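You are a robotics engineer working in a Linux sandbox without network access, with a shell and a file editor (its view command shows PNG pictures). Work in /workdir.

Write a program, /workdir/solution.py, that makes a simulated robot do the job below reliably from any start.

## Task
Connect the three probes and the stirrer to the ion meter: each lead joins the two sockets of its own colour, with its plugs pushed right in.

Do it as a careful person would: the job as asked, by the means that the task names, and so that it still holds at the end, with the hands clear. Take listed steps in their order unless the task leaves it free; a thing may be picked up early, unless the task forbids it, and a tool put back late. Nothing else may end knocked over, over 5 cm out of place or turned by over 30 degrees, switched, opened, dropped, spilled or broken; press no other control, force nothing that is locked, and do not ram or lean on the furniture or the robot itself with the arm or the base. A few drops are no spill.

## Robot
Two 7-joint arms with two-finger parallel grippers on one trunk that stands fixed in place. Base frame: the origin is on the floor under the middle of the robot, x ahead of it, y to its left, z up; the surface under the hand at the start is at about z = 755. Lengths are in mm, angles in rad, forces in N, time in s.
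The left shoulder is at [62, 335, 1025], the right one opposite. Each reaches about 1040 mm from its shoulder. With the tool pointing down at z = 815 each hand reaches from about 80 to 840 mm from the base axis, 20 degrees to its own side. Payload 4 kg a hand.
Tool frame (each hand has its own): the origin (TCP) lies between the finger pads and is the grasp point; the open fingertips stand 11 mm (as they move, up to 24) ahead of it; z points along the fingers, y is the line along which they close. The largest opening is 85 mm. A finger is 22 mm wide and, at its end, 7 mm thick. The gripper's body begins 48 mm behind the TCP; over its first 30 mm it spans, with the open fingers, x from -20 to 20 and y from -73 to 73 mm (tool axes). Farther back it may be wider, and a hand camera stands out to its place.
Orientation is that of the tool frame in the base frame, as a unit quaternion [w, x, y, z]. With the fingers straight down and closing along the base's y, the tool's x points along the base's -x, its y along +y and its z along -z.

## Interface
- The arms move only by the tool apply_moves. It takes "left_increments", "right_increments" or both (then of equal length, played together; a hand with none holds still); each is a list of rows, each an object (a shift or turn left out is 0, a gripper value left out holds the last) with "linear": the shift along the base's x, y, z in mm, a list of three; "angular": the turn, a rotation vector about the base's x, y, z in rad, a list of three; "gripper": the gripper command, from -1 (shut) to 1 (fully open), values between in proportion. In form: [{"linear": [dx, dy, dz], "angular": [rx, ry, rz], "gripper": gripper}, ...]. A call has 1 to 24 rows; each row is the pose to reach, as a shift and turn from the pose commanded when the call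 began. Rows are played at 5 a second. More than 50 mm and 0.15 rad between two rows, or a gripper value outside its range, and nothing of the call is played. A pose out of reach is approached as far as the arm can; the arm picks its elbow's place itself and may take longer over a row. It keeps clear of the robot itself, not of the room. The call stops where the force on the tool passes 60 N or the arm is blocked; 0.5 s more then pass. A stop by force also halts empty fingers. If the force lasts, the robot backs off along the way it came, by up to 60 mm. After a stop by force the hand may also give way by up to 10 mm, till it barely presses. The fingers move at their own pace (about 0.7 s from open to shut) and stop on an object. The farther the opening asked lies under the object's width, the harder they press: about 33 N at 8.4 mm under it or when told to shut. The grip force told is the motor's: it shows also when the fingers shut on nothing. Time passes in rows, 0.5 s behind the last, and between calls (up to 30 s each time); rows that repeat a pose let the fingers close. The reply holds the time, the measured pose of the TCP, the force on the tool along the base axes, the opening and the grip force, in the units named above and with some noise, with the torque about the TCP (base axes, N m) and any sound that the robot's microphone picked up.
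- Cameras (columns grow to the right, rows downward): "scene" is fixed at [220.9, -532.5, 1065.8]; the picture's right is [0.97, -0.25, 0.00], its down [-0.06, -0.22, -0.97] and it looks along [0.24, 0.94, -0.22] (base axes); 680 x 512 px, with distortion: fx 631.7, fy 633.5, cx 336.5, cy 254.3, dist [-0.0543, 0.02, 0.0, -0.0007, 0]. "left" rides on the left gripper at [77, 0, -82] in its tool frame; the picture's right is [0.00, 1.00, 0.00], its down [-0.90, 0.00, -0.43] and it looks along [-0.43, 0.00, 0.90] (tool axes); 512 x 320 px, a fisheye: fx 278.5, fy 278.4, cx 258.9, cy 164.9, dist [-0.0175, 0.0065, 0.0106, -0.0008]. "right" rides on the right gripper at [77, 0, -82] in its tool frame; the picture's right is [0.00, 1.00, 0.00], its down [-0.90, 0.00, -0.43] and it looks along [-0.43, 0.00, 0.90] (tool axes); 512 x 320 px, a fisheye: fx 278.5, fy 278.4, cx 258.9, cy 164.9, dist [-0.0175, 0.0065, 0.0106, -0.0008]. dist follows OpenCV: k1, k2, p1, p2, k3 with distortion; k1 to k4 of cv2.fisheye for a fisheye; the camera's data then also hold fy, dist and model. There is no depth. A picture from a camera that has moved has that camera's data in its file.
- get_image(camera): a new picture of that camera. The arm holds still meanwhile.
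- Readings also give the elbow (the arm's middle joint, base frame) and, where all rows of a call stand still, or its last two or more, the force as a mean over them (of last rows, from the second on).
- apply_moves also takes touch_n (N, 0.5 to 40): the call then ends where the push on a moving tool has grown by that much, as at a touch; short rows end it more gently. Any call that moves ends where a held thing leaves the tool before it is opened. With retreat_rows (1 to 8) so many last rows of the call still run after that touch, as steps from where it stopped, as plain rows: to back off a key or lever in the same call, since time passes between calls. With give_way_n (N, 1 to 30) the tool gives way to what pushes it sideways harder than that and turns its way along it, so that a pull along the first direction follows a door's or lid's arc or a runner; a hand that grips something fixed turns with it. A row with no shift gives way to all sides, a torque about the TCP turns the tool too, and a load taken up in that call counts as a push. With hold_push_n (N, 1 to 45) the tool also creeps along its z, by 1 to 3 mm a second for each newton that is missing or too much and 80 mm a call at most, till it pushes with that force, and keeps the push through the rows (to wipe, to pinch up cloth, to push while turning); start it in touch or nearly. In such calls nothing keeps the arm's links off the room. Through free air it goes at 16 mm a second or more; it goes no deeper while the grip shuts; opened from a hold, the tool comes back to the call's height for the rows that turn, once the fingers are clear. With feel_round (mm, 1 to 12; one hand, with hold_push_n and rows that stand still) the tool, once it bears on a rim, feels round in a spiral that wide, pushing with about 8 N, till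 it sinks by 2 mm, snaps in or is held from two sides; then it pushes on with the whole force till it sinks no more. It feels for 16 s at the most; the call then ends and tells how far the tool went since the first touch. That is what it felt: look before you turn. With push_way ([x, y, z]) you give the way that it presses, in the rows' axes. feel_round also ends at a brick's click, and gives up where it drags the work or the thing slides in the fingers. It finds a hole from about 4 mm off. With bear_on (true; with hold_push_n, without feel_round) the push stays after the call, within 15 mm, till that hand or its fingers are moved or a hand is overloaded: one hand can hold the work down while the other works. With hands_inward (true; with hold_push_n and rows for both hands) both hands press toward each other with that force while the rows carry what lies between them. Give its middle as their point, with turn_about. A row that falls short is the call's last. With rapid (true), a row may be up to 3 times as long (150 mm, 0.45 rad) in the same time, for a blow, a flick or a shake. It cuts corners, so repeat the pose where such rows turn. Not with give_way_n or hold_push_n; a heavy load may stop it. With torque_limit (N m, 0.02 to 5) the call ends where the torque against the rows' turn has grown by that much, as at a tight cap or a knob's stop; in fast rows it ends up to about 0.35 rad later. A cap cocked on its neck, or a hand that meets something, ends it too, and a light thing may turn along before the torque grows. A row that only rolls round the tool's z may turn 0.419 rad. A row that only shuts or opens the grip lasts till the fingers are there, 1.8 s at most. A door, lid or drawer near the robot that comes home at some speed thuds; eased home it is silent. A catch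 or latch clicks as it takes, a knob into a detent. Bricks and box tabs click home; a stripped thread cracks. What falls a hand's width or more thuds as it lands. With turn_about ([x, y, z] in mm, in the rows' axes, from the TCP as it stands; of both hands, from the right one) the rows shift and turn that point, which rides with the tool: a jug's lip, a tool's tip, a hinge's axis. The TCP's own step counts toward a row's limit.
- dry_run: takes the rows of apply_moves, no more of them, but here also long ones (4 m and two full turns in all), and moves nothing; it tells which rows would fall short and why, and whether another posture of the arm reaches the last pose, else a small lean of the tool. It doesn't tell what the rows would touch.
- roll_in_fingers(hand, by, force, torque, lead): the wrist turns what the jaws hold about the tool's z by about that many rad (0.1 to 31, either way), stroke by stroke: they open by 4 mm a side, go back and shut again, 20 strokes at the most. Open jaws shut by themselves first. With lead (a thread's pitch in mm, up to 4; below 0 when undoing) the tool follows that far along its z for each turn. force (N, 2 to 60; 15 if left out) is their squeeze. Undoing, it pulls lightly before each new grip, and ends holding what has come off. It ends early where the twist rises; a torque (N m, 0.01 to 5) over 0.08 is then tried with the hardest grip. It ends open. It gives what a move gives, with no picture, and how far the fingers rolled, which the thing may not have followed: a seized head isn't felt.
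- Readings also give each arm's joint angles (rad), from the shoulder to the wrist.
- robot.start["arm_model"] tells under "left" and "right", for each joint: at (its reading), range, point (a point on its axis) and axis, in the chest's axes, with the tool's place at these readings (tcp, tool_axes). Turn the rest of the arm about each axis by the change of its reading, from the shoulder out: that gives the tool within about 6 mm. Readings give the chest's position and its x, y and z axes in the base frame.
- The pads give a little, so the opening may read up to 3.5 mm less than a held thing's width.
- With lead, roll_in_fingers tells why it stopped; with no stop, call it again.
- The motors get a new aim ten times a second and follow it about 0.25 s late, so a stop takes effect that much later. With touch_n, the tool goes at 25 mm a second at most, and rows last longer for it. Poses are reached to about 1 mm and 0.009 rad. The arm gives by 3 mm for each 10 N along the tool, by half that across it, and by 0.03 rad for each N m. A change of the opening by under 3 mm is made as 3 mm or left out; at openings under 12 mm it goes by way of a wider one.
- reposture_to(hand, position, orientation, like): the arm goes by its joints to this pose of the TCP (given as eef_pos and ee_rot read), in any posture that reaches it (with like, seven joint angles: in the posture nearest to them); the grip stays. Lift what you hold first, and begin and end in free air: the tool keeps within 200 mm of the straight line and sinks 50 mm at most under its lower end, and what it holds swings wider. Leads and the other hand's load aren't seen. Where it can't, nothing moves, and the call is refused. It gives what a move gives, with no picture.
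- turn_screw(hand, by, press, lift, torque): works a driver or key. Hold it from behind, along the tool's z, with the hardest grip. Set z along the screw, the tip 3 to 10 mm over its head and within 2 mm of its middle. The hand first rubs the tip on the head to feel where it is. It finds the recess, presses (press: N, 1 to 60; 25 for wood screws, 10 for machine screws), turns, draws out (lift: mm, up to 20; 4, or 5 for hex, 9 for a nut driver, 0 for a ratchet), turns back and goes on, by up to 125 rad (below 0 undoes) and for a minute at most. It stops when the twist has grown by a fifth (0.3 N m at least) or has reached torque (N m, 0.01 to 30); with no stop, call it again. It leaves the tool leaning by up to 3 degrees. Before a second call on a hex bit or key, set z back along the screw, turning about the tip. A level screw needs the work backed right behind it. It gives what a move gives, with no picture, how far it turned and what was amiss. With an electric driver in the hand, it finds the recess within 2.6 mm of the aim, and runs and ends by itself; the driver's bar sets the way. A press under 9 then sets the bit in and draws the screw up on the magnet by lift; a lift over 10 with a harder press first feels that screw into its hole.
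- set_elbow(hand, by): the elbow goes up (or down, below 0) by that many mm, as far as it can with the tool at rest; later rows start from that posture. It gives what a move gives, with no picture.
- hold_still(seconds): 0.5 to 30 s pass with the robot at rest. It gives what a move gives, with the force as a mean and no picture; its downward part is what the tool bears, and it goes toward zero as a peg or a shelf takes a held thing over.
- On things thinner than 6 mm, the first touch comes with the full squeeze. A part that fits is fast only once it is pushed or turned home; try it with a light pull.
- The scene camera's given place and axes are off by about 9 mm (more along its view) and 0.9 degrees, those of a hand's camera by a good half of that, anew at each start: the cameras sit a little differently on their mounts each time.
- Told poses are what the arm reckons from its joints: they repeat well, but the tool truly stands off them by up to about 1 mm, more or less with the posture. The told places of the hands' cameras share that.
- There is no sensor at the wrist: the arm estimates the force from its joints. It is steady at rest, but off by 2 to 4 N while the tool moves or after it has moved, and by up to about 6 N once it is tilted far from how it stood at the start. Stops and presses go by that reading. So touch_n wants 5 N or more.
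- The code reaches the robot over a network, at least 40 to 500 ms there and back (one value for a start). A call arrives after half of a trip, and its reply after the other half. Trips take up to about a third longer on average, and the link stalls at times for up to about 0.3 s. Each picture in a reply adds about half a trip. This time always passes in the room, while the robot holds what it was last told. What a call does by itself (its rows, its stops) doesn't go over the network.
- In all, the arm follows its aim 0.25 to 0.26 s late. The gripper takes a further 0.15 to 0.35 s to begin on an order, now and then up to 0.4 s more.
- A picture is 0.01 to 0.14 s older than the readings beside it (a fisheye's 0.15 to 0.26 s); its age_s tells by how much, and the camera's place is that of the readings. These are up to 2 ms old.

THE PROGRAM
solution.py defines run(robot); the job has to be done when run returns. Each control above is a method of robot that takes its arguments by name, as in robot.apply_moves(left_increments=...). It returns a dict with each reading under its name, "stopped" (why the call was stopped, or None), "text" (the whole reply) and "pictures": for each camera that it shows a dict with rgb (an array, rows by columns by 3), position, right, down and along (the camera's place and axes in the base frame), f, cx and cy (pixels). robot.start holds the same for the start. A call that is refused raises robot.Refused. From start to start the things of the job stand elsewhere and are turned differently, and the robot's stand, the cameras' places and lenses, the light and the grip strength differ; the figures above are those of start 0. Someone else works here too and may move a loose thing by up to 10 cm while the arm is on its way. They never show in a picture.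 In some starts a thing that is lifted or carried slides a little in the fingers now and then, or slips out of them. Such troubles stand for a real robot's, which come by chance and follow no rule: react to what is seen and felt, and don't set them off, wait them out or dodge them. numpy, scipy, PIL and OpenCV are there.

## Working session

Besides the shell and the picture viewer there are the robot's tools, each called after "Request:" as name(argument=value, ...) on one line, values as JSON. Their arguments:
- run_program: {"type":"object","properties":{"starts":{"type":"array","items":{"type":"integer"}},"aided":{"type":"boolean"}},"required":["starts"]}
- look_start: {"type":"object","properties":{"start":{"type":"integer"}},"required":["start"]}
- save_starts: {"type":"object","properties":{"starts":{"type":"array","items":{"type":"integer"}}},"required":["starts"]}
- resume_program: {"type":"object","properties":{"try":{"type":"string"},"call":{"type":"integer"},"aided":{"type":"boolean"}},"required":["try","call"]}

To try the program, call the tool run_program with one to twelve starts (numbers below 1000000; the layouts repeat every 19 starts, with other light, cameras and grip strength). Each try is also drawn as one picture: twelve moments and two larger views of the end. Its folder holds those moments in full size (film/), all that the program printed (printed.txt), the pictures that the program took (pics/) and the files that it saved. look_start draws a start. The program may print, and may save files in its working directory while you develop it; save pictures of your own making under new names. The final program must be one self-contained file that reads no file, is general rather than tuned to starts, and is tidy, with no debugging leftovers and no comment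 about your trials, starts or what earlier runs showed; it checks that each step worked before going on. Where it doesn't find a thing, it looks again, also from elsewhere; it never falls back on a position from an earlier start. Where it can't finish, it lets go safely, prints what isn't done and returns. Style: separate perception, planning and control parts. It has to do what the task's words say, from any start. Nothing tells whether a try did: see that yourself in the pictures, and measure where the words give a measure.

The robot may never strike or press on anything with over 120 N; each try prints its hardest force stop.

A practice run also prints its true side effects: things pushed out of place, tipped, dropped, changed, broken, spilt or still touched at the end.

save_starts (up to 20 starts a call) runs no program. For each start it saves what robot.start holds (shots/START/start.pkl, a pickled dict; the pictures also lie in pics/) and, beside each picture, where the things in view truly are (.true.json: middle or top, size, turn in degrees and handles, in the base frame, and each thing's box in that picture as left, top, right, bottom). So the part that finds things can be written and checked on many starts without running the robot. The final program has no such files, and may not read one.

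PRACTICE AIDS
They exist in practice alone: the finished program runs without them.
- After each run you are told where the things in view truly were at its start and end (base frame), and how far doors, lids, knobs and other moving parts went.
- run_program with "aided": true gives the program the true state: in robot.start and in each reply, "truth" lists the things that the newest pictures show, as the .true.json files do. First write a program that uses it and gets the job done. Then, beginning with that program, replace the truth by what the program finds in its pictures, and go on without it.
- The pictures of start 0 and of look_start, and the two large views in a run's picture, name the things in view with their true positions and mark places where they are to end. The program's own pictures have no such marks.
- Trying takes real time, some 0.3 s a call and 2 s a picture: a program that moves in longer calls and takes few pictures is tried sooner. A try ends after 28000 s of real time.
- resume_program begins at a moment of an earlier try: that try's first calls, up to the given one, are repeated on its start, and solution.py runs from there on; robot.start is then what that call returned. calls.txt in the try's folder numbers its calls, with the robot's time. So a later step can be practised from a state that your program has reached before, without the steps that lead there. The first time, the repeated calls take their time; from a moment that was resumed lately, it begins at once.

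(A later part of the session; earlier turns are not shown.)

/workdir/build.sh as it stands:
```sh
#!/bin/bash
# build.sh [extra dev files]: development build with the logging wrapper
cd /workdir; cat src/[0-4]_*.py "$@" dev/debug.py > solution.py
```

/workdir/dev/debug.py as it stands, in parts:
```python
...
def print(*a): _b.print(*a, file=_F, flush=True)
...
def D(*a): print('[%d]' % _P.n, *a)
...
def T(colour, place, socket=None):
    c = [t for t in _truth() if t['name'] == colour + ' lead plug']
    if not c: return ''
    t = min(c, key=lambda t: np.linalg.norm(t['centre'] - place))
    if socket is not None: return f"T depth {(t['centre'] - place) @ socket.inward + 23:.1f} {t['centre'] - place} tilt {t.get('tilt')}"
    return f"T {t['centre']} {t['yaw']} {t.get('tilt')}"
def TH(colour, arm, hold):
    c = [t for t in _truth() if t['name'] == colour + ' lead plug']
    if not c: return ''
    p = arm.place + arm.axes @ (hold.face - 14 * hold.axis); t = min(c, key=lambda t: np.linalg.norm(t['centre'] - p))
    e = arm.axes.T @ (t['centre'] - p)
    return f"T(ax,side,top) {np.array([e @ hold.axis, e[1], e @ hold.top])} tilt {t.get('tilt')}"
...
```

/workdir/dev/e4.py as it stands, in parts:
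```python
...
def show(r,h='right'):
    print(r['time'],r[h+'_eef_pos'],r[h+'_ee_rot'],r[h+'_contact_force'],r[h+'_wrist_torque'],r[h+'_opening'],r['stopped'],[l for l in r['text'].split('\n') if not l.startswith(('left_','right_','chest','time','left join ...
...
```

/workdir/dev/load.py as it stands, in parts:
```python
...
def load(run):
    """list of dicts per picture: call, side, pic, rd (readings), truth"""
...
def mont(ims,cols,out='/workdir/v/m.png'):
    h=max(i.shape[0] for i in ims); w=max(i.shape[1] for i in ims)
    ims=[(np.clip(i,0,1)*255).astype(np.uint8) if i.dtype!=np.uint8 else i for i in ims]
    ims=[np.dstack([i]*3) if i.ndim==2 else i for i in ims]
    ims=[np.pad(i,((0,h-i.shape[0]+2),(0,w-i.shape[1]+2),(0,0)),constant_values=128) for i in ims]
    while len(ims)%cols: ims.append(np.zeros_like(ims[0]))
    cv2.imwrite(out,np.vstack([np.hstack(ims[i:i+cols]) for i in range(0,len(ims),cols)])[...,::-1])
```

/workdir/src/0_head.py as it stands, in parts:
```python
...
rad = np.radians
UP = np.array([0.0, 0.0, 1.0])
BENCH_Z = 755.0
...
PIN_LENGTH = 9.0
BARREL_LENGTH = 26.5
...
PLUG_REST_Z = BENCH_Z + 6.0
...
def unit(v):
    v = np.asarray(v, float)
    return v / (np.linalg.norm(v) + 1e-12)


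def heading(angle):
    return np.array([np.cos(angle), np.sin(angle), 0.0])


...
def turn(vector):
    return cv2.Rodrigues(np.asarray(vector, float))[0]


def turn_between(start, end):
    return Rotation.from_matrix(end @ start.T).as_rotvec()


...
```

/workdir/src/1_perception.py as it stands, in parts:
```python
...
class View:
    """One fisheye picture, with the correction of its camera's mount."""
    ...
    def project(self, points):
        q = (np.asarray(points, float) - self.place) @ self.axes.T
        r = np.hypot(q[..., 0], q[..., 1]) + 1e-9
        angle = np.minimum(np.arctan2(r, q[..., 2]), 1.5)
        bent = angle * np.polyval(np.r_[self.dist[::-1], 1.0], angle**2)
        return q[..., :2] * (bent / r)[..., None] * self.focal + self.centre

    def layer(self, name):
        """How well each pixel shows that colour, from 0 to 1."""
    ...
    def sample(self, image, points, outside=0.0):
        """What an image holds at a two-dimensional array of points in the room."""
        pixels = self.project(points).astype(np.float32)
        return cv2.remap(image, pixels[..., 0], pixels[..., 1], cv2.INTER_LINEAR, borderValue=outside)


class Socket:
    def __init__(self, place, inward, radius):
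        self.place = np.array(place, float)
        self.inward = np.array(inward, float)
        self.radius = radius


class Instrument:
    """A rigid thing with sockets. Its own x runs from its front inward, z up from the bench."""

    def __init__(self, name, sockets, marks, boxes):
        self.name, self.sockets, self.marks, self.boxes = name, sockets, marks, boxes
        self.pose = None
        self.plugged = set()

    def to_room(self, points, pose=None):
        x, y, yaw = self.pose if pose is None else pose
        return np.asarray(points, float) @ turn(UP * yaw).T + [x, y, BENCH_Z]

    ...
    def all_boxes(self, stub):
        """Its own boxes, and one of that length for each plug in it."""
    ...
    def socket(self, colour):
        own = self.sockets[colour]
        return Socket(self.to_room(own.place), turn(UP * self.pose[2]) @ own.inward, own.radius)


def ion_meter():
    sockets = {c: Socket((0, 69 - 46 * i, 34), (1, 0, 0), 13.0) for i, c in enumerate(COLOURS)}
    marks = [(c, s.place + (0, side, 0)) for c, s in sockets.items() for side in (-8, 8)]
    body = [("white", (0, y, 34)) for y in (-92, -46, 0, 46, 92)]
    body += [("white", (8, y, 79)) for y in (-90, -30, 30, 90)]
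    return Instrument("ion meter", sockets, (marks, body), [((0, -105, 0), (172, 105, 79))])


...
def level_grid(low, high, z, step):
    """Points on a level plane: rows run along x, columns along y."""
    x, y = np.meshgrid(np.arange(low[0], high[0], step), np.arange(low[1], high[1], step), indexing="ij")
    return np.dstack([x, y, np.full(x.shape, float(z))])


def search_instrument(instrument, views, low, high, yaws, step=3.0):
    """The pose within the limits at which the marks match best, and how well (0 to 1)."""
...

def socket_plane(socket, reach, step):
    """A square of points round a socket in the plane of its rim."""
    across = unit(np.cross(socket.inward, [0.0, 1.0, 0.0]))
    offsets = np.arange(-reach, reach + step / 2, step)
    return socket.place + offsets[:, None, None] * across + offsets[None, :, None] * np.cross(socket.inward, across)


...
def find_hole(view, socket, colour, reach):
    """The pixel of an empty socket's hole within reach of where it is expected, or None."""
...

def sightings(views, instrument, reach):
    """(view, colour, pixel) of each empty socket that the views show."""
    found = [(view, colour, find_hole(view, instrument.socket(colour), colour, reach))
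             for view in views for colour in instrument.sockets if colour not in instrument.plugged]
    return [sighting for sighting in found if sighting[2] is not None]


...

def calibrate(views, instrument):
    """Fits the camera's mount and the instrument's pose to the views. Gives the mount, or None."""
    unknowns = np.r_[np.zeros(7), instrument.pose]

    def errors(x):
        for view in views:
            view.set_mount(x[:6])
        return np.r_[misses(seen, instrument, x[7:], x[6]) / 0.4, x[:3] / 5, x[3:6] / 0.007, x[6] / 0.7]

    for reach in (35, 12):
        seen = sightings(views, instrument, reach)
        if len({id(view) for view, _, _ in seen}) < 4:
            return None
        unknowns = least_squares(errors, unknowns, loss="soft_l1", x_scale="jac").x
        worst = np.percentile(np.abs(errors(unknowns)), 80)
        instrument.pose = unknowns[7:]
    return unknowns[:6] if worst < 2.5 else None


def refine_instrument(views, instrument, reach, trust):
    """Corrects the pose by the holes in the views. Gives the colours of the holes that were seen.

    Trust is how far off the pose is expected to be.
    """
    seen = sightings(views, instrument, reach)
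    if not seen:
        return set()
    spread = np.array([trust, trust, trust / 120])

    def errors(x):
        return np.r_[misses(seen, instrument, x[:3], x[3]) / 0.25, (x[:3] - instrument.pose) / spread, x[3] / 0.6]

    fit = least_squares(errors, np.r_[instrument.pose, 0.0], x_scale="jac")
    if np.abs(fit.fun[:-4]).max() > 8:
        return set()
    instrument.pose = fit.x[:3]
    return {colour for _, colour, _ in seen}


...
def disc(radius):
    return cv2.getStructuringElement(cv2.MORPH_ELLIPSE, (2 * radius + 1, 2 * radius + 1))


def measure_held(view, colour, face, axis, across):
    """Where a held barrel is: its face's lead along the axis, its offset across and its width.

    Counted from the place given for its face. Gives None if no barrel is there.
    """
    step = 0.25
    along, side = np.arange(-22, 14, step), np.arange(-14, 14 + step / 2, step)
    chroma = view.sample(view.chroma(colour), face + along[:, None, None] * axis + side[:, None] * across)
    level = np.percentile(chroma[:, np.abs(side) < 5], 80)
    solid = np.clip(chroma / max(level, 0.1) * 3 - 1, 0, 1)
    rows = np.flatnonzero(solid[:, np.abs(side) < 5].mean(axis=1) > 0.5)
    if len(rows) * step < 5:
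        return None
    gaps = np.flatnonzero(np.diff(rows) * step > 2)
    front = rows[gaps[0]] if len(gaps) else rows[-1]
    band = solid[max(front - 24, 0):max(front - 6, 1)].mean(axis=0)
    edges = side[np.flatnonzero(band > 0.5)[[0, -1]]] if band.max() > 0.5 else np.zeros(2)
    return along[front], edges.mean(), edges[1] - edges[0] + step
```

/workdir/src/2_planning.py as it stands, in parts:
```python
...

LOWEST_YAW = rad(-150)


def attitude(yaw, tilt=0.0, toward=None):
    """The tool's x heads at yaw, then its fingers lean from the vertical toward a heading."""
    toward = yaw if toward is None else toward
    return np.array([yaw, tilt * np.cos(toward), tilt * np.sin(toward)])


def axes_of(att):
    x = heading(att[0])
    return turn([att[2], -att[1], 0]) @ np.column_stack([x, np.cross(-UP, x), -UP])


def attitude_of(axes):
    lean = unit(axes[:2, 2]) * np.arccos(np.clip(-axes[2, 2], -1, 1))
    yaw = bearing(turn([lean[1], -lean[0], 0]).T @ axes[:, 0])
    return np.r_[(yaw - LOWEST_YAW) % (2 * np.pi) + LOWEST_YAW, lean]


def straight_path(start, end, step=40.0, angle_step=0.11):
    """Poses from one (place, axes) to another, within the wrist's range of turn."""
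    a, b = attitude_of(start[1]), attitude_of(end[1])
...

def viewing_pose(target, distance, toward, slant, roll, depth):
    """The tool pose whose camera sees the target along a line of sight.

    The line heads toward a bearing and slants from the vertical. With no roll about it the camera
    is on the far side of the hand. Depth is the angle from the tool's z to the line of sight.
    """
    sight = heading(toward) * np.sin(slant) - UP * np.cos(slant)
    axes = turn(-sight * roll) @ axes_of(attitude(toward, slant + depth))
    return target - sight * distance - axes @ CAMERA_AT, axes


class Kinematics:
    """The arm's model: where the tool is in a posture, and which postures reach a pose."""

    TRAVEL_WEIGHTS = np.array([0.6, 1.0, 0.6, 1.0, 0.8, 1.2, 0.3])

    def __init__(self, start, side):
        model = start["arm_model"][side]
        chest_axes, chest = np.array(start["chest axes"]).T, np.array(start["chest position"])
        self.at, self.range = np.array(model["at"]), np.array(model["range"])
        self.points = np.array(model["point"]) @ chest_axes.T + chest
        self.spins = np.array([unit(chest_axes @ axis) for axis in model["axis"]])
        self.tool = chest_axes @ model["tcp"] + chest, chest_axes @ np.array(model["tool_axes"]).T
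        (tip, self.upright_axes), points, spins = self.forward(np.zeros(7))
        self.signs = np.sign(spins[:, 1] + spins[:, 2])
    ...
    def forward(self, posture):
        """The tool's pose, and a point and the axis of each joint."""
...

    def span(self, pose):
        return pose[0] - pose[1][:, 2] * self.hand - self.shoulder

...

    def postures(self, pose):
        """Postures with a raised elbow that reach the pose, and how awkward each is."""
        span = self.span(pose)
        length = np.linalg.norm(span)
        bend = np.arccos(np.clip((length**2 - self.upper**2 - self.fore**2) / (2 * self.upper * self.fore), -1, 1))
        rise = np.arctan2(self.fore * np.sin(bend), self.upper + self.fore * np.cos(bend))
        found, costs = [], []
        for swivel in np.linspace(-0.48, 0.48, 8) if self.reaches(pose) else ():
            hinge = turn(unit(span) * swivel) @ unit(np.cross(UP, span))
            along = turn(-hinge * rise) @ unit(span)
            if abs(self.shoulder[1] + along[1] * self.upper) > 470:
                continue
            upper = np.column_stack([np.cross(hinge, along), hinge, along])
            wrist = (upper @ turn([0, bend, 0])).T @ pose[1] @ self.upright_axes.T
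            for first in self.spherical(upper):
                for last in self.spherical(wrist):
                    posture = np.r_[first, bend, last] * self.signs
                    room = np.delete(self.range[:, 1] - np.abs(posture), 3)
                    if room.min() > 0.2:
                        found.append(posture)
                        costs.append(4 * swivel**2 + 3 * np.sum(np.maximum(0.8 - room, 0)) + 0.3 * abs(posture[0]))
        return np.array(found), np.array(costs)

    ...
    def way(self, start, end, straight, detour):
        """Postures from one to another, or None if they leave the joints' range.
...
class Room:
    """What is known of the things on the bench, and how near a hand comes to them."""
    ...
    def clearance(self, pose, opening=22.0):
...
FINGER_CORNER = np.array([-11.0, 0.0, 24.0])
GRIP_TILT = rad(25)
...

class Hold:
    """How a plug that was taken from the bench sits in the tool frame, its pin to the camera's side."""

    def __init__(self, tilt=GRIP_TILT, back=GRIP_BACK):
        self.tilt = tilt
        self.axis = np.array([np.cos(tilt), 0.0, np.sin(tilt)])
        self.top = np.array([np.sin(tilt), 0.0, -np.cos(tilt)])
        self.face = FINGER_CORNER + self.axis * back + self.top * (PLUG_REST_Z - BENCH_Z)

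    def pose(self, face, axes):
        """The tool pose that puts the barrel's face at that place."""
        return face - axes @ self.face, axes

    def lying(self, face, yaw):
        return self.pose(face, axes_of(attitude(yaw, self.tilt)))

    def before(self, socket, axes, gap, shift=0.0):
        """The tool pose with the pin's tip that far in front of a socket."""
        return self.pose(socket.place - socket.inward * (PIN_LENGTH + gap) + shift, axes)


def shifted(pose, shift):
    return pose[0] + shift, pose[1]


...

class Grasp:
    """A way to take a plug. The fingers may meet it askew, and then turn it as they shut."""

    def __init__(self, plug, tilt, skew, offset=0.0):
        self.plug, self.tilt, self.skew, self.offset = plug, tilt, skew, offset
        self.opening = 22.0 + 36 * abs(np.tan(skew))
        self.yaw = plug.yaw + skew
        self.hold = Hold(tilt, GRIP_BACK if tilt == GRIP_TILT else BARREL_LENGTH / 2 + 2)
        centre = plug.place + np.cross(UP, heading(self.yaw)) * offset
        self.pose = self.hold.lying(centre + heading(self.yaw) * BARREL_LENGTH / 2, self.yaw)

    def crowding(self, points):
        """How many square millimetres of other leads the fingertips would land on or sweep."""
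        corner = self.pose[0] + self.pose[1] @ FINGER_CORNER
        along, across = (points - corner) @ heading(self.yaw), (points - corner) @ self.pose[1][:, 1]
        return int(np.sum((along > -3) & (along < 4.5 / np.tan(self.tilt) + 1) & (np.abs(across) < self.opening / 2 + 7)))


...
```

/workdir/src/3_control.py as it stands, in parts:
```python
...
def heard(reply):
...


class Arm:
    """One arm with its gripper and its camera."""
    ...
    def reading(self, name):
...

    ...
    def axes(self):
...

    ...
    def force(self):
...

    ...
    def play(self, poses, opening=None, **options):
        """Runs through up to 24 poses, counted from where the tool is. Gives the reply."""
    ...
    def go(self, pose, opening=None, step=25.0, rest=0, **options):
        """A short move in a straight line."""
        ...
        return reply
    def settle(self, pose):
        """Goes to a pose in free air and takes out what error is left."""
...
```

View /workdir/v/m.png

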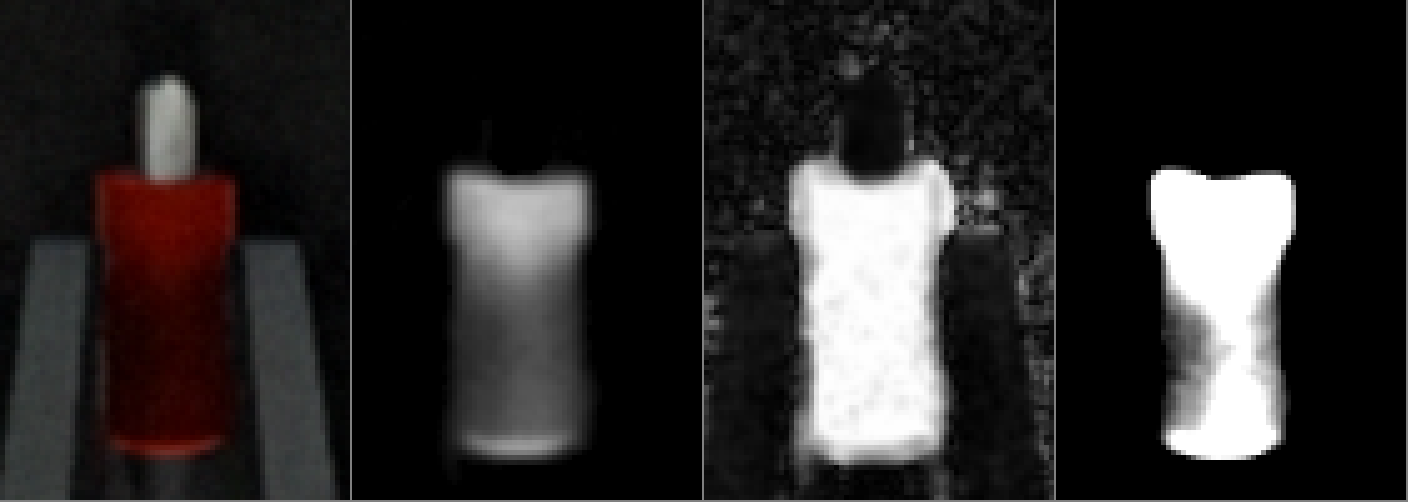

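```bash
cd /workdir && python3 - <<'E'
p='src/2_planning.py'; s=open(p).read()
s=s.replace("""    TRAVEL_WEIGHTS = np.array([0.6, 1.0, 0.6, 1.0, 0.8, 1.2, 0.3])
""","""    TRAVEL_WEIGHTS = np.array([0.6, 1.0, 0.6, 1.0, 0.8, 1.2, 0.3])
    JOINT_STIFFNESS = np.array([2e6, 2e6, 2e6, 2e6, 5e5, 5e5, 5e5])  # N mm per rad
""")
s=s.replace("""    def span(self, pose):""","""    def give(self, posture, force):
        \"\"\"How far the aim has to lie ahead of a blocked tool for it to push with that force.\"\"\"
        (place, _), points, spins = self.forward(posture)
        slopes = np.cross(spins, place - points)
        return slopes.T @ (slopes @ force / self.JOINT_STIFFNESS)

    def span(self, pose):""")
open(p,'w').write(s)
E
cat > dev/e8.py <<'E'
def run(robot):
    import pickle
    room=Room(); room.meter.pose=np.array([587.15,98.9,rad(-22.8)])
    rd=dict(robot.start); old=pickle.load(open('/workdir/runs/014_start3/log.pkl','rb')) if False else None
    arm=Arm(robot,'right',rd,room); hold=Hold(); hold.face=hold.face+hold.axis*0.3+[0,0.1,0]-hold.top*0.3
    s=room.meter.socket('blue'); axes=axes_of(attitude(room.meter.pose[2],hold.tilt)); u=s.inward; ac=axes[:,1]; B=np.array([u,ac,UP])
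    def tip(): return B@(arm.place+arm.axes@(hold.face+hold.axis*9)-s.place)
    for a,b in [(0,0),(1,0),(-1,0),(0,1),(0,-1),(2,0),(-2,0),(0,2),(0,-2),(0,0),(3,0),(-3,0),(0,3),(0,-3),(0,0)]:
        sh=ac*a+UP*b
        arm.settle(hold.before(s,axes,3,sh)); f0=arm.force; t0=tip()
        arm.go(hold.before(s,axes,-5,sh),step=2,rest=2)
        D(a,b,'from',t0,'tip',tip(),'F',B@(arm.force-f0),TH('blue',arm,hold))
        arm.play([shifted(arm.pose,-u*8)]*2)
    arm.settle(hold.before(s,axes,3)); f0=arm.force
    arm.go(hold.before(s,axes,-4.5),step=2,rest=2)
    q=np.array(arm.reading('joint angles'))
    for k in range(8):
        r=arm.play([shifted(arm.pose,arm.kinematics.give(q,u*3.0))]*4)
        D('step',k,'tip',tip(),'F',B@(arm.force-f0),heard(r),TH('blue',arm,hold))
        if 'snap' in heard(r): break
E
./build.sh dev/e8.py; python3 - <<'E'
import pickle
log=pickle.load(open('/workdir/runs/014_start3/log.pkl','rb')); print(log[93][0],log[93][2].keys())
E
```

```text
apply_moves dict_keys(['stopped', 'text', 'time', 'left_eef_pos', 'left_ee_rot', 'left_contact_force', 'left_mean force', 'left_wrist_torque', 'left_opening', 'left_gripper_force', 'left_joint angles', 'left_elbow', 'right_eef_pos', 'right_ee_rot', 'right_contact_force', 'right_mean force', 'right_wrist_torque', 'right_opening', 'right_gripper_force', 'right_joint angles', 'right_elbow', "right joints allow a turn about the tool's z of", 'chest position', 'chest axes', 'truth', 'pictures'])
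```

Request:
resume_program(try="014_start3", call=93, aided=true)

```text
start 3: the program ran to its end; ended at 335 s after 94 calls; force stops 0; side effects: im blue lead a is still touched; picture: runs/015_start3/film.png
truly, at the start (base frame, mm): yellow lead middle [355.0, 147.0, 758.0]; yellow lead plug middle [365.0, -94.0, 761.0], turned 2.0 degrees; yellow lead plug middle [348.0, 389.0, 761.0], turned 2.0 degrees; blue lead middle [377.0, 254.0, 758.0]; blue lead plug middle [378.0, 12.0, 761.0], turned 0.0 degrees; blue lead plug middle [380.0, 495.0, 761.0], turned 0.0 degrees; red lead middle [442.0, 233.0, 758.0]; red lead plug middle [452.0, -9.0, 761.0], turned 2.0 degrees; red lead plug middle [437.0, 474.0, 761.0], turned 2.0 degrees; green lead middle [485.0, 152.0, 758.0]; green lead plug middle [466.0, -89.0, 761.0], turned -5.0 degrees; green lead plug middle [508.0, 392.0, 761.0], turned -5.0 degrees; autosampler drawer middle [603.0, -202.0, 959.0], slid to 0.0 (shut 0.0, open 150.0); liquid chromatograph power switch middle [525.0, -110.0, 809.0], turned to 24.0 degrees (shut 0.0, open 24.0); liquid chromatograph pump key middle [526.0, -170.0, 838.0], slid to -0.0 (shut 0.0, open 3.0); liquid chromatograph prime key middle [526.0, -220.0, 838.0], slid to -0.0 (shut 0.0, open 3.0)
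truly, at the end (base frame, mm): yellow lead middle [355.0, 147.0, 758.0]; yellow lead plug middle [365.0, -94.0, 761.0], turned 2.0 degrees; yellow lead plug middle [348.0, 389.0, 761.0], turned 2.0 degrees; blue lead middle [425.0, 306.0, 765.0]; blue lead plug middle [598.0, 170.0, 790.0], turned 160.0 degrees; blue lead plug middle [384.0, 518.0, 761.0], turned -11.0 degrees; red lead middle [442.0, 233.0, 758.0]; red lead plug middle [452.0, -9.0, 761.0], turned 2.0 degrees; red lead plug middle [437.0, 474.0, 761.0], turned 2.0 degrees; green lead middle [485.0, 152.0, 758.0]; green lead plug middle [466.0, -89.0, 761.0], turned -5.0 degrees; green lead plug middle [508.0, 392.0, 761.0], turned -5.0 degrees; ion meter middle [666.0, 66.0, 794.0], turned -113.0 degrees; probe stand middle [661.0, 309.0, 837.0], turned -90.0 degrees; tissue box middle [870.0, 180.0, 791.0], turned -95.0 degrees; liquid chromatograph power switch middle [525.0, -110.0, 809.0], turned to 24.0 degrees (shut 0.0, open 24.0)
truly, parts that move: autosampler drawer slides from 0 (shut) to 150 (open) mm: 0 at the start, 0 to 0 on the way, 0 at the end; liquid chromatograph power switch turns from 0 (shut) to 24 (open) degrees: 24 at the start, 24 to 24 on the way, 24 at the end; liquid chromatograph pump key slides from 0 (shut) to 3 (open) mm: -0 at the start, -0 to -0 on the way, -0 at the end; liquid chromatograph prime key slides from 0 (shut) to 3 (open) mm: -0 at the start, -0 to -0 on the way, -0 at the end; liquid chromatograph stop key slides from 0 (shut) to 3 (open) mm: -0 at the start, -0 to -0 on the way, -0 at the end; liquid chromatograph inject key slides from 0 (shut) to 3 (open) mm: -0 at the start, -0 to -0 on the way, -0 at the end; column cabinet drawer slides from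 0 (shut) to 360 (open) mm: 0 at the start, 0 to 0 on the way, 0 at the end
```

```bash
cd /workdir; cat runs/015_start3/debug.txt
```

```text
[5] 0 0 from [-3.8 -0.3  0.2] tip [ 1.6  0.1 -0.1] F [-4.3  1.4  2.4] T(ax,side,top) [ 1.6 -1.  -0.1] tilt 89
[11] 1 0 from [-3.8  0.8  0.3] tip [ 2.   0.2 -0. ] F [-3.6  1.   0.6] T(ax,side,top) [ 1.2 -1.2  0.9] tilt 88
[16] -1 0 from [-2.7 -0.9 -0. ] tip [ 1.9 -0.4  0.2] F [-4.5  3.4  2.1] T(ax,side,top) [ 1.3 -0.4  0.6] tilt 88
[20] 0 1 from [-3.2  0.1  1.1] tip [ 1.7 -0.4  0.6] F [-6.9  0.9 -0.1] T(ax,side,top) [ 1.5 -0.5  0.3] tilt 88
[23] 0 -1 from [-3.1  0.1 -0.6] tip [ 1.8 -0.1 -1.2] F [-5.9  2.8  1.7] T(ax,side,top) [ 1.4 -0.9  1. ] tilt 91
[29] 2 0 from [-3.   2.5 -1.2] tip [ 1.7  0.7 -0.6] F [-3.7 -1.9 -1.6] T(ax,side,top) [ 1.  -0.4  0.6] tilt 90
[34] -2 0 from [-2.8 -2.2 -0. ] tip [ 0.8 -1.3 -0.1] F [-4.9  1.7  1.3] T(ax,side,top) [1.1 0.  0.1] tilt 90
[39] 0 2 from [-2.9 -0.3  2.3] tip [1.8 0.3 1.3] F [-3.5  2.7  0.9] T(ax,side,top) [ 1.4 -1.3 -0.4] tilt 86
[45] 0 -2 from [-3.4  0.1 -1.9] tip [ 0.2 -0.4 -1.2] F [-4.2  1.9  1.3] T(ax,side,top) [ 0.8 -0.8  0.1] tilt 86
[51] 0 0 from [-3.3  0.2  0.8] tip [ 2.2  0.3 -0.4] F [-5.8  3.6  1.6] T(ax,side,top) [ 1.  -1.1  0.3] tilt 90
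[57] 3 0 from [-2.6  2.8  0.6] tip [ 1.5  0.9 -0.2] F [-3.5 -2.6 -1.9] T(ax,side,top) [ 1.2 -0.5  0.1] tilt 89
[63] -3 0 from [-3.3 -2.9 -1.2] tip [-0.1 -3.8  0.3] F [-7.   2.  -1.2] T(ax,side,top) [ 1.7 -0.8  0.6] tilt 89
[69] 0 3 from [-3.  -0.2  2.3] tip [-0.  -0.7  2.5] F [-4.9  1.4 -0.8] T(ax,side,top) [ 1.  -0.4  0.3] tilt 89
[75] 0 -3 from [-2.9 -0.  -3.3] tip [ 0.1 -0.7 -3. ] F [-6.9  1.7  0. ] T(ax,side,top) [ 1.8 -0.6  0.9] tilt 89
[80] 0 0 from [-3.1 -0.1  0.3] tip [ 1.6  0.5 -0.3] F [-3.5  2.5  2.7] T(ax,side,top) [ 1.6 -1.4  0.2] tilt 89
[87] step 0 tip [1.9 0.1 0.7] F [-4.1 -0.7  1.7]  T(ax,side,top) [ 1.4 -1.   0.2] tilt 87
[88] step 1 tip [2.6 0.2 0.6] F [-6.8  1.6  1.3]  T(ax,side,top) [ 1.  -0.2  0.2] tilt 87
[89] step 2 tip [2.7 0.2 0.7] F [-7.8  0.8  0.3]  T(ax,side,top) [ 0.9 -0.2  0.1] tilt 87
[90] step 3 tip [3.3 0.1 0.8] F [-9.2  2.2  0.7]  T(ax,side,top) [ 1.3 -0.5 -0. ] tilt 87
[91] step 4 tip [3.5 0.1 0.8] F [-10.2   1.9   0.8]  T(ax,side,top) [ 1.1 -0.5 -0.1] tilt 87
[92] step 5 tip [3.6 0.  0.8] F [-10.9   1.    0.7]  T(ax,side,top) [ 0.9 -0.5 -0. ] tilt 87
[93] step 6 tip [ 3.8 -0.2  0.8] F [-12.7   1.9   1.2]  T(ax,side,top) [ 1.7 -0.7 -0.1] tilt 87
[94] step 7 tip [ 3.9 -0.2  0.8] F [-13.3   1.    0. ]  T(ax,side,top) [ 1.6 -0.7 -0.2] tilt 87
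```

```bash
cd /workdir
cat > dev/t9.py <<'E'
exec(open('/workdir/dev/load.py').read())
pics,log=load('014_start3')
m=ion_meter(); m.pose=np.array([587.0,98.7,rad(-22.8)]); mount=np.r_[-0.7,-1,-9.6,rad([-0.1,0.1,-0.2])]
ims=[]
for p in pics:
    if p['side']=='right' and 46<p['call']<70:
        v=View(p['pic'],mount)
        g=level_grid((-20,-130),(200,130),79,0.5)[::-1,::-1]
        ims.append(v.sample(v.rgb,m.to_room(g)))
        t=v.sample(v.layer('teal'),m.to_room(g))>0.5
        n,l,st,c=cv2.connectedComponentsWithStats(t.astype(np.uint8))
        print(p['call'],[(round(g[int(c[k,1]),0,0],1),round(g[0,int(c[k,0]),1],1),st[k,2]/2,st[k,3]/2) for k in range(1,n) if st[k,4]>600])
mont(ims[:3],3)
E
python3 dev/t9.py | sed 's/np.float64//g'
```

```text
54 [((27.5), (22.5), (37.5), (21.0)), ((26.5), (69.0), (37.5), (20.0)), ((26.5), (-23.0), (36.5), (19.5)), ((26.0), (-68.5), (36.5), (20.0)), ((-9.5), (124.5), (14.5), (28.5))]
58 [((27.5), (69.5), (37.0), (19.5)), ((27.0), (-69.5), (37.5), (20.5)), ((27.0), (22.0), (36.0), (18.5)), ((27.0), (-23.5), (36.0), (18.5)), ((11.5), (119.0), (28.5), (44.0))]
61 [((27.5), (-24.0), (36.5), (19.5)), ((27.5), (-69.5), (36.5), (19.5)), ((28.0), (22.5), (36.5), (19.0))]
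65 [((4.0), (117.5), (37.5), (64.5)), ((23.5), (71.0), (36.5), (18.0)), ((22.5), (-71.0), (37.5), (16.5)), ((20.5), (24.0), (37.0), (8.5)), ((20.5), (-24.5), (37.5), (7.5))]
69 [((27.5), (-23.0), (37.0), (19.5)), ((27.5), (69.0), (36.5), (19.0)), ((27.5), (23.0), (36.5), (19.0)), ((-3.0), (122.0), (24.5), (54.5))]
```

View /workdir/v/m.png

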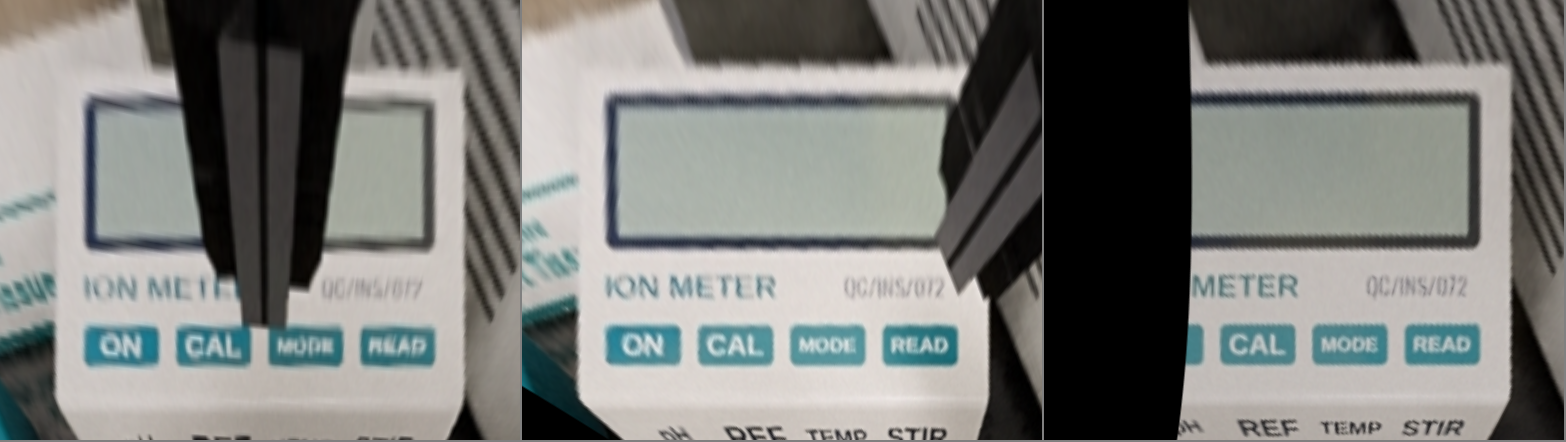

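```bash
cd /workdir && python3 - <<'E'
p='src/1_perception.py'; s=open(p).read()
def rep(a,b):
    global s
    assert s.count(a)==1,(s.count(a),a); s=s.replace(a,b)
rep('''    def __init__(self, name, sockets, marks, boxes):
        self.name, self.sockets, self.marks, self.boxes = name, sockets, marks, boxes
''','''    def __init__(self, name, sockets, marks, boxes, keys=()):
        self.name, self.sockets, self.marks, self.boxes, self.keys = name, sockets, marks, boxes, keys
''')
rep('''    return Instrument("ion meter", sockets, (marks, body), [((0, -105, 0), (172, 105, 79))])''',
'''    keys = [np.array([27.5, y, 79.0]) for y in (69, 23, -23, -69)]
    return Instrument("ion meter", sockets, (marks, body), [((0, -105, 0), (172, 105, 79))], keys)''')
rep('''def socket_plane(''','''def follow_instrument(instrument, view):
    """Whether the view shows the instrument. If it stands elsewhere now, its pose is renewed."""
    place, yaw = instrument.pose[:2], instrument.pose[2]
    _, staying = search_instrument(instrument, [view], place - 6, place + 7, [yaw])
    if staying < 0.6:
        pose, match = search_instrument(instrument, [view], place - 135, place + 136, yaw + rad(np.arange(-45, 46, 3)))
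        if match > max(0.65, 1.6 * staying):
            instrument.pose = pose
            return True
    return staying > 0.45


def socket_plane(''')
a=s.index('def sightings('); b=s.index('def calibrate(')
s=s[:a]+'''def find_key(view, instrument, place):
    """The pixel of the middle of one of the meter's keys, or None unless it shows whole."""
    middle = place
    for _ in range(4):
        patch = level_grid(middle[:2] - (14, 22), middle[:2] + (14.5, 22.5), place[2], 1.0)
        teal = cv2.morphologyEx(view.sample(view.layer("teal"), instrument.to_room(patch)), cv2.MORPH_CLOSE, disc(4))
        if teal.sum() < 300:
            return None
        middle = np.tensordot(teal, patch, 2) / teal.sum()
    return view.project(instrument.to_room(middle)) if 620 < teal.sum() < 880 else None


class Sighting:
    """A named place on an instrument, the pixel at which a view shows it, and how sure that is in mm."""

    def __init__(self, view, name, place, pixel, spread):
        self.view, self.name, self.place, self.pixel, self.spread = view, name, place, pixel, spread

    def miss(self, instrument, pose, lift):
        """How far the line of sight passes the place on an instrument in that pose, in spreads."""
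        place = instrument.to_room(self.place, pose) + UP * lift
        angles = (self.view.project(place) - self.pixel) / self.view.focal
        return angles * np.linalg.norm(place - self.view.place) / self.spread


def sightings(views, instrument, reach):
    """The empty sockets and the keys that the views show."""
    found = []
    for view in views:
        for colour, socket in instrument.sockets.items():
            if colour not in instrument.plugged:
                pixel = find_hole(view, instrument.socket(colour), colour, reach)
                found.append(Sighting(view, colour, socket.place, pixel, 0.3))
        for number, place in enumerate(instrument.keys if reach < 20 else ()):
            found.append(Sighting(view, number, place, find_key(view, instrument, place), 1.2))
    return [sighting for sighting in found if sighting.pixel is not None]


def misses(seen, instrument, pose, lift):
    return np.concatenate([sighting.miss(instrument, pose, lift) for sighting in seen])


'''+s[b:]
rep("misses(seen, instrument, x[7:], x[6]) / 0.4","misses(seen, instrument, x[7:], x[6])")
rep("if len({id(view) for view, _, _ in seen}) < 4:","if len({id(sighting.view) for sighting in seen}) < 4:")
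rep("return unknowns[:6] if worst < 2.5 else None","return unknowns[:6] if worst < 3 else None")
rep('''    """Corrects the pose by the holes in the views. Gives the colours of the holes that were seen.
''','''    """Corrects the pose by the holes and keys in the views. Gives the names of those that were seen.
''')
rep("misses(seen, instrument, x[:3], x[3]) / 0.25","misses(seen, instrument, x[:3], x[3])")
rep("np.abs(fit.fun[:-4]).max() > 8","np.abs(fit.fun[:-4]).max() > 7")
rep("return {colour for _, colour, _ in seen}","return {sighting.name for sighting in seen}")
a=s.index('def measure_held(')
s=s[:a]+'''def measure_barrel(view, colour, end, axis):
    """Where a barrel ends along its axis, how far it lies aside, and which way that is counted.

    Both are counted from the place given for that end. Gives None if no barrel is there.
    """
    step = 0.25
    across = unit(np.cross(end - view.place, axis))
    along, side = np.arange(-20, 16, step), np.arange(-13, 13 + step / 2, step)
    chroma = view.sample(view.chroma(colour), end + along[:, None, None] * axis + side[:, None] * across)
    profile = np.median(chroma[:, np.abs(side) < 6], axis=1)
    solid = cv2.morphologyEx((profile > 0.035).astype(np.uint8), cv2.MORPH_CLOSE, np.ones((7, 1))).ravel()
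    count, runs = cv2.connectedComponents(solid[:, None])
    rows = max((np.flatnonzero(runs == k) for k in range(1, count)), key=len, default=())
    if len(rows) * step < 7:
        return None
    level = np.median(profile[rows[-20:-4]])
    last = rows[profile[rows] > 0.5 * level][-1]
    band = np.median(chroma[max(last - 18, 0):last - 5], axis=0)
    covered = np.clip(band / level * 4 - 0.6, 0, 1) * (np.abs(side) < 10)
    if not 10 < covered.sum() * step < 19:
        return None
    return along[last], covered @ side / covered.sum() * across
'''
rep('''    """Where a barrel ends along its axis, how far it lies aside, and which way that is counted.

    Both are counted from the place given for that end. Gives None if no barrel is there.
    """''','''    """How far a barrel ends beyond the given place along its axis, and its shift aside; or None."""''')
open(p,'w').write(s)

p='src/2_planning.py'; s=open(p).read()
a=s.index('LOWEST_YAW ='); b=s.index('def viewing_pose')
s=s[:a]+'''def attitude(yaw, tilt=0.0, toward=None):
    """The tool's axes when its x heads at yaw and its fingers then lean toward a heading."""
    x = heading(yaw)
    hinge = np.cross(heading(yaw if toward is None else toward), UP)
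    return turn(hinge * tilt) @ np.column_stack([x, np.cross(-UP, x), -UP])


def shifted(pose, shift):
    return pose[0] + shift, pose[1]


def straight_path(start, end, step):
    """Poses from one (place, axes) to another."""
    shift, rotation = end[0] - start[0], turn_between(start[1], end[1])
    count = int(np.clip(np.ceil(max(np.linalg.norm(shift) / step, np.linalg.norm(rotation) / 0.11)), 1, 21))
    return [(start[0] + shift * t, turn(rotation * t) @ start[1]) for t in np.linspace(0, 1, count + 1)[1:]]


'''+s[b:]
rep("axes_of(attitude(toward, slant + depth))","attitude(toward, slant + depth)")
rep("np.array([2e6, 2e6, 2e6, 2e6, 5e5, 5e5, 5e5])","np.array([1.3e6] * 4 + [3.3e5] * 3)")
rep('''    def postures(self, pose):''','''    def can_take(self, *poses):
        return all(len(self.postures(pose)[0]) for pose in poses)

    def postures(self, pose):''')
rep("axes_of(attitude(yaw, self.tilt))","attitude(yaw, self.tilt)")
rep('''        self.face = FINGER_CORNER + self.axis * back + self.top * (PLUG_REST_Z - BENCH_Z)
''','''        self.face = FINGER_CORNER + self.axis * back + self.top * (PLUG_REST_Z - BENCH_Z)
        self.square = tilt == GRIP_TILT

    @property
    def fit(self):
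        """Whether the plug can be pushed home from this hold without the fingers being in the way."""
        return self.square and 21.5 < (self.face - FINGER_CORNER) @ self.axis < 31
''')
a=s.index('def shifted(pose, shift):',s.index('class Hold')); b=s.index('class Grasp')
s=s[:a]+'''STAGING_GAPS = (55, 45, 35)


def insertion_axes(kinematics, room, instrument, colour, hold):
    """How to hold the tool at a socket, turned about the socket's axis as suits the arm; or None."""
    socket, facing = instrument.socket(colour), instrument.pose[2]
    if socket.upright:
        toward = np.clip(rad(-25), facing - rad(25), facing)
        liked = attitude(toward + np.pi, np.pi / 2 - hold.tilt, toward)
    else:
        liked = attitude(facing, hold.tilt)
    best, lowest = None, np.inf
    for roll in sorted(range(-60, 61, 5), key=abs):
        axes = turn(socket.inward * rad(roll)) @ liked
        poses = [hold.before(socket, axes, gap) for gap in (STAGING_GAPS[-1], 0, -PIN_LENGTH)]
        spans = [np.linalg.norm(kinematics.span(pose)) for pose in poses]
        cost = abs(roll) / 10 + max(max(spans) - 670, 0) / 15 + max(272 - min(spans), 0) / 8
        if cost < lowest and kinematics.can_take(*poses) and min(room.clearance(pose) for pose in poses) > 0.5:
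            best, lowest = axes, cost
    return best


def lookout_pose(kinematics, instrument, hold):
    """A pose that keeps a held plug above an instrument's height and shows the instrument past it."""
    height = max(high[2] for _, high in instrument.all_boxes(stub=BARREL_LENGTH))
    for tilt, back in ((42, 70), (34, 50), (25, 25), (15, 0)):
        pose = hold.pose(instrument.to_room((-back, 0, height + 45)), attitude(instrument.pose[2], rad(tilt)))
        if kinematics.can_take(pose):
            return pose
    return None


'''+s[b:]
open(p,'w').write(s)
p='src/1_perception.py'; s=open(p).read()
rep('''        self.radius = radius
''','''        self.radius = radius
        self.upright = self.inward[2] < -0.5
''')
open(p,'w').write(s)
E
cat > dev/t10.py <<'E'
exec(open('/workdir/dev/load.py').read())
np.set_printoptions(precision=2)
pics,log=load('014_start3')
M={'right':np.r_[-0.7,-1,-9.6,rad([-0.1,0.1,-0.2])],'left':np.r_[-0.3,-4.5,-5.5,rad([-0.1,0.4,-0.1])]}
for call,col in [(88,'blue'),(92,'blue'),(94,'blue'),(124,'yellow'),(128,'yellow'),(130,'yellow'),(161,'red'),(165,'red'),(167,'red'),(239,'green'),(266,'green'),(270,'green'),(272,'green'),(308,'red'),(312,'red'),(314,'red')]:
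    p=[p for p in pics if p['call']==call][0]; sd=p['side']; v=View(p['pic'],M[sd]); h=Hold() if call!=239 else Hold(rad(38),15.25)
    w,x,y,z=p['rd'][sd+'_ee_rot']; ax=Rotation.from_quat([x,y,z,w]).as_matrix(); pl=np.array(p['rd'][sd+'_eef_pos'])
    r=measure_barrel(v,col,pl+ax@h.face,ax@h.axis)
    m=ion_meter(); m.pose=np.array([587.0,98.7,rad(-22.8)])
    print(call,col,r and (r[0],ax.T@r[1]), [ (s.name,s.miss(m,m.pose,0)*s.spread) for s in sightings([v],m,6)] if sd=='right' else '', follow_instrument(m,v),m.pose)
E
python3 dev/t10.py | sed 's/np.float64//g; s/array//g'
```

```text
88 blue ((0.5), ([-0.  , -0.36,  0.  ])) [('green', ([-0.72,  0.54])), ('yellow', ([-0.68,  0.27])), ('red', ([-0.67, -0.  ]))] False [587.   98.7  -0.4]
92 blue ((0.0), ([ 0.  ,  0.28, -0.  ])) [(1, ([-0.18, -0.49])), (3, ([ 0.11, -1.15]))] True [587.   98.7  -0.4]
94 blue ((0.0), ([ 0.  ,  0.11, -0.  ])) [('blue', ([0.23, 0.18]))] True [587.   98.7  -0.4]
124 yellow ((0.5), ([-0.  , -0.33,  0.  ])) [] False [587.   98.7  -0.4]
128 yellow ((0.25), ([ 0.  ,  0.57, -0.  ])) [(0, ([ 0.89, -0.5 ])), (1, ([0.44, 0.69])), (2, ([0.38, 0.81]))] True [587.   98.7  -0.4]
130 yellow ((0.25), ([ 0.  ,  0.14, -0.  ])) [('yellow', ([ 0.31, -0.32])), (0, ([0.35, 0.67])), (3, ([-1.14, -1.69]))] True [587.   98.7  -0.4]
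161 red ((-0.25), ([-0. , -0.2,  0. ])) [('red', ([-0.45, -0.04])), (3, ([0.39, 0.29]))] False [587.   98.7  -0.4]
165 red ((-0.25), ([ 0.  ,  0.33, -0.  ])) [(0, ([0.12, 0.48])), (1, ([ 0.61, -0.5 ])), (2, ([0.38, 0.63])), (3, ([0.39, 0.73]))] True [587.   98.7  -0.4]
167 red ((-0.5), ([-0.  , -0.11,  0.  ])) [('red', ([ 0.17, -0.59])), (1, ([0.26, 0.46]))] True [587.   98.7  -0.4]
239 green ((0.0), ([-0.  , -0.42,  0.  ])) [] False [587.   98.7  -0.4]
266 green ((0.0), ([-0.  , -0.03,  0.  ])) [] False [587.   98.7  -0.4]
270 green ((-0.75), ([ 0.  ,  0.39, -0.  ])) [(0, ([-0.23,  0.11])), (1, ([0.05, 0.88])), (2, ([-0.1,  1.8])), (3, ([-0.03,  2.71]))] True [587.   98.7  -0.4]
272 green ((-0.5), ([ 0. ,  0.3, -0. ])) [] True [587.   98.7  -0.4]
308 red ((0.75), ([-0.  ,  0.58,  0.  ]))  False [587.   98.7  -0.4]
312 red ((-0.25), ([-0.01, -1.24,  0.01]))  True [587.   98.7  -0.4]
314 red ((-0.5), ([-0.  , -0.95,  0.01]))  False [587.   98.7  -0.4]
```

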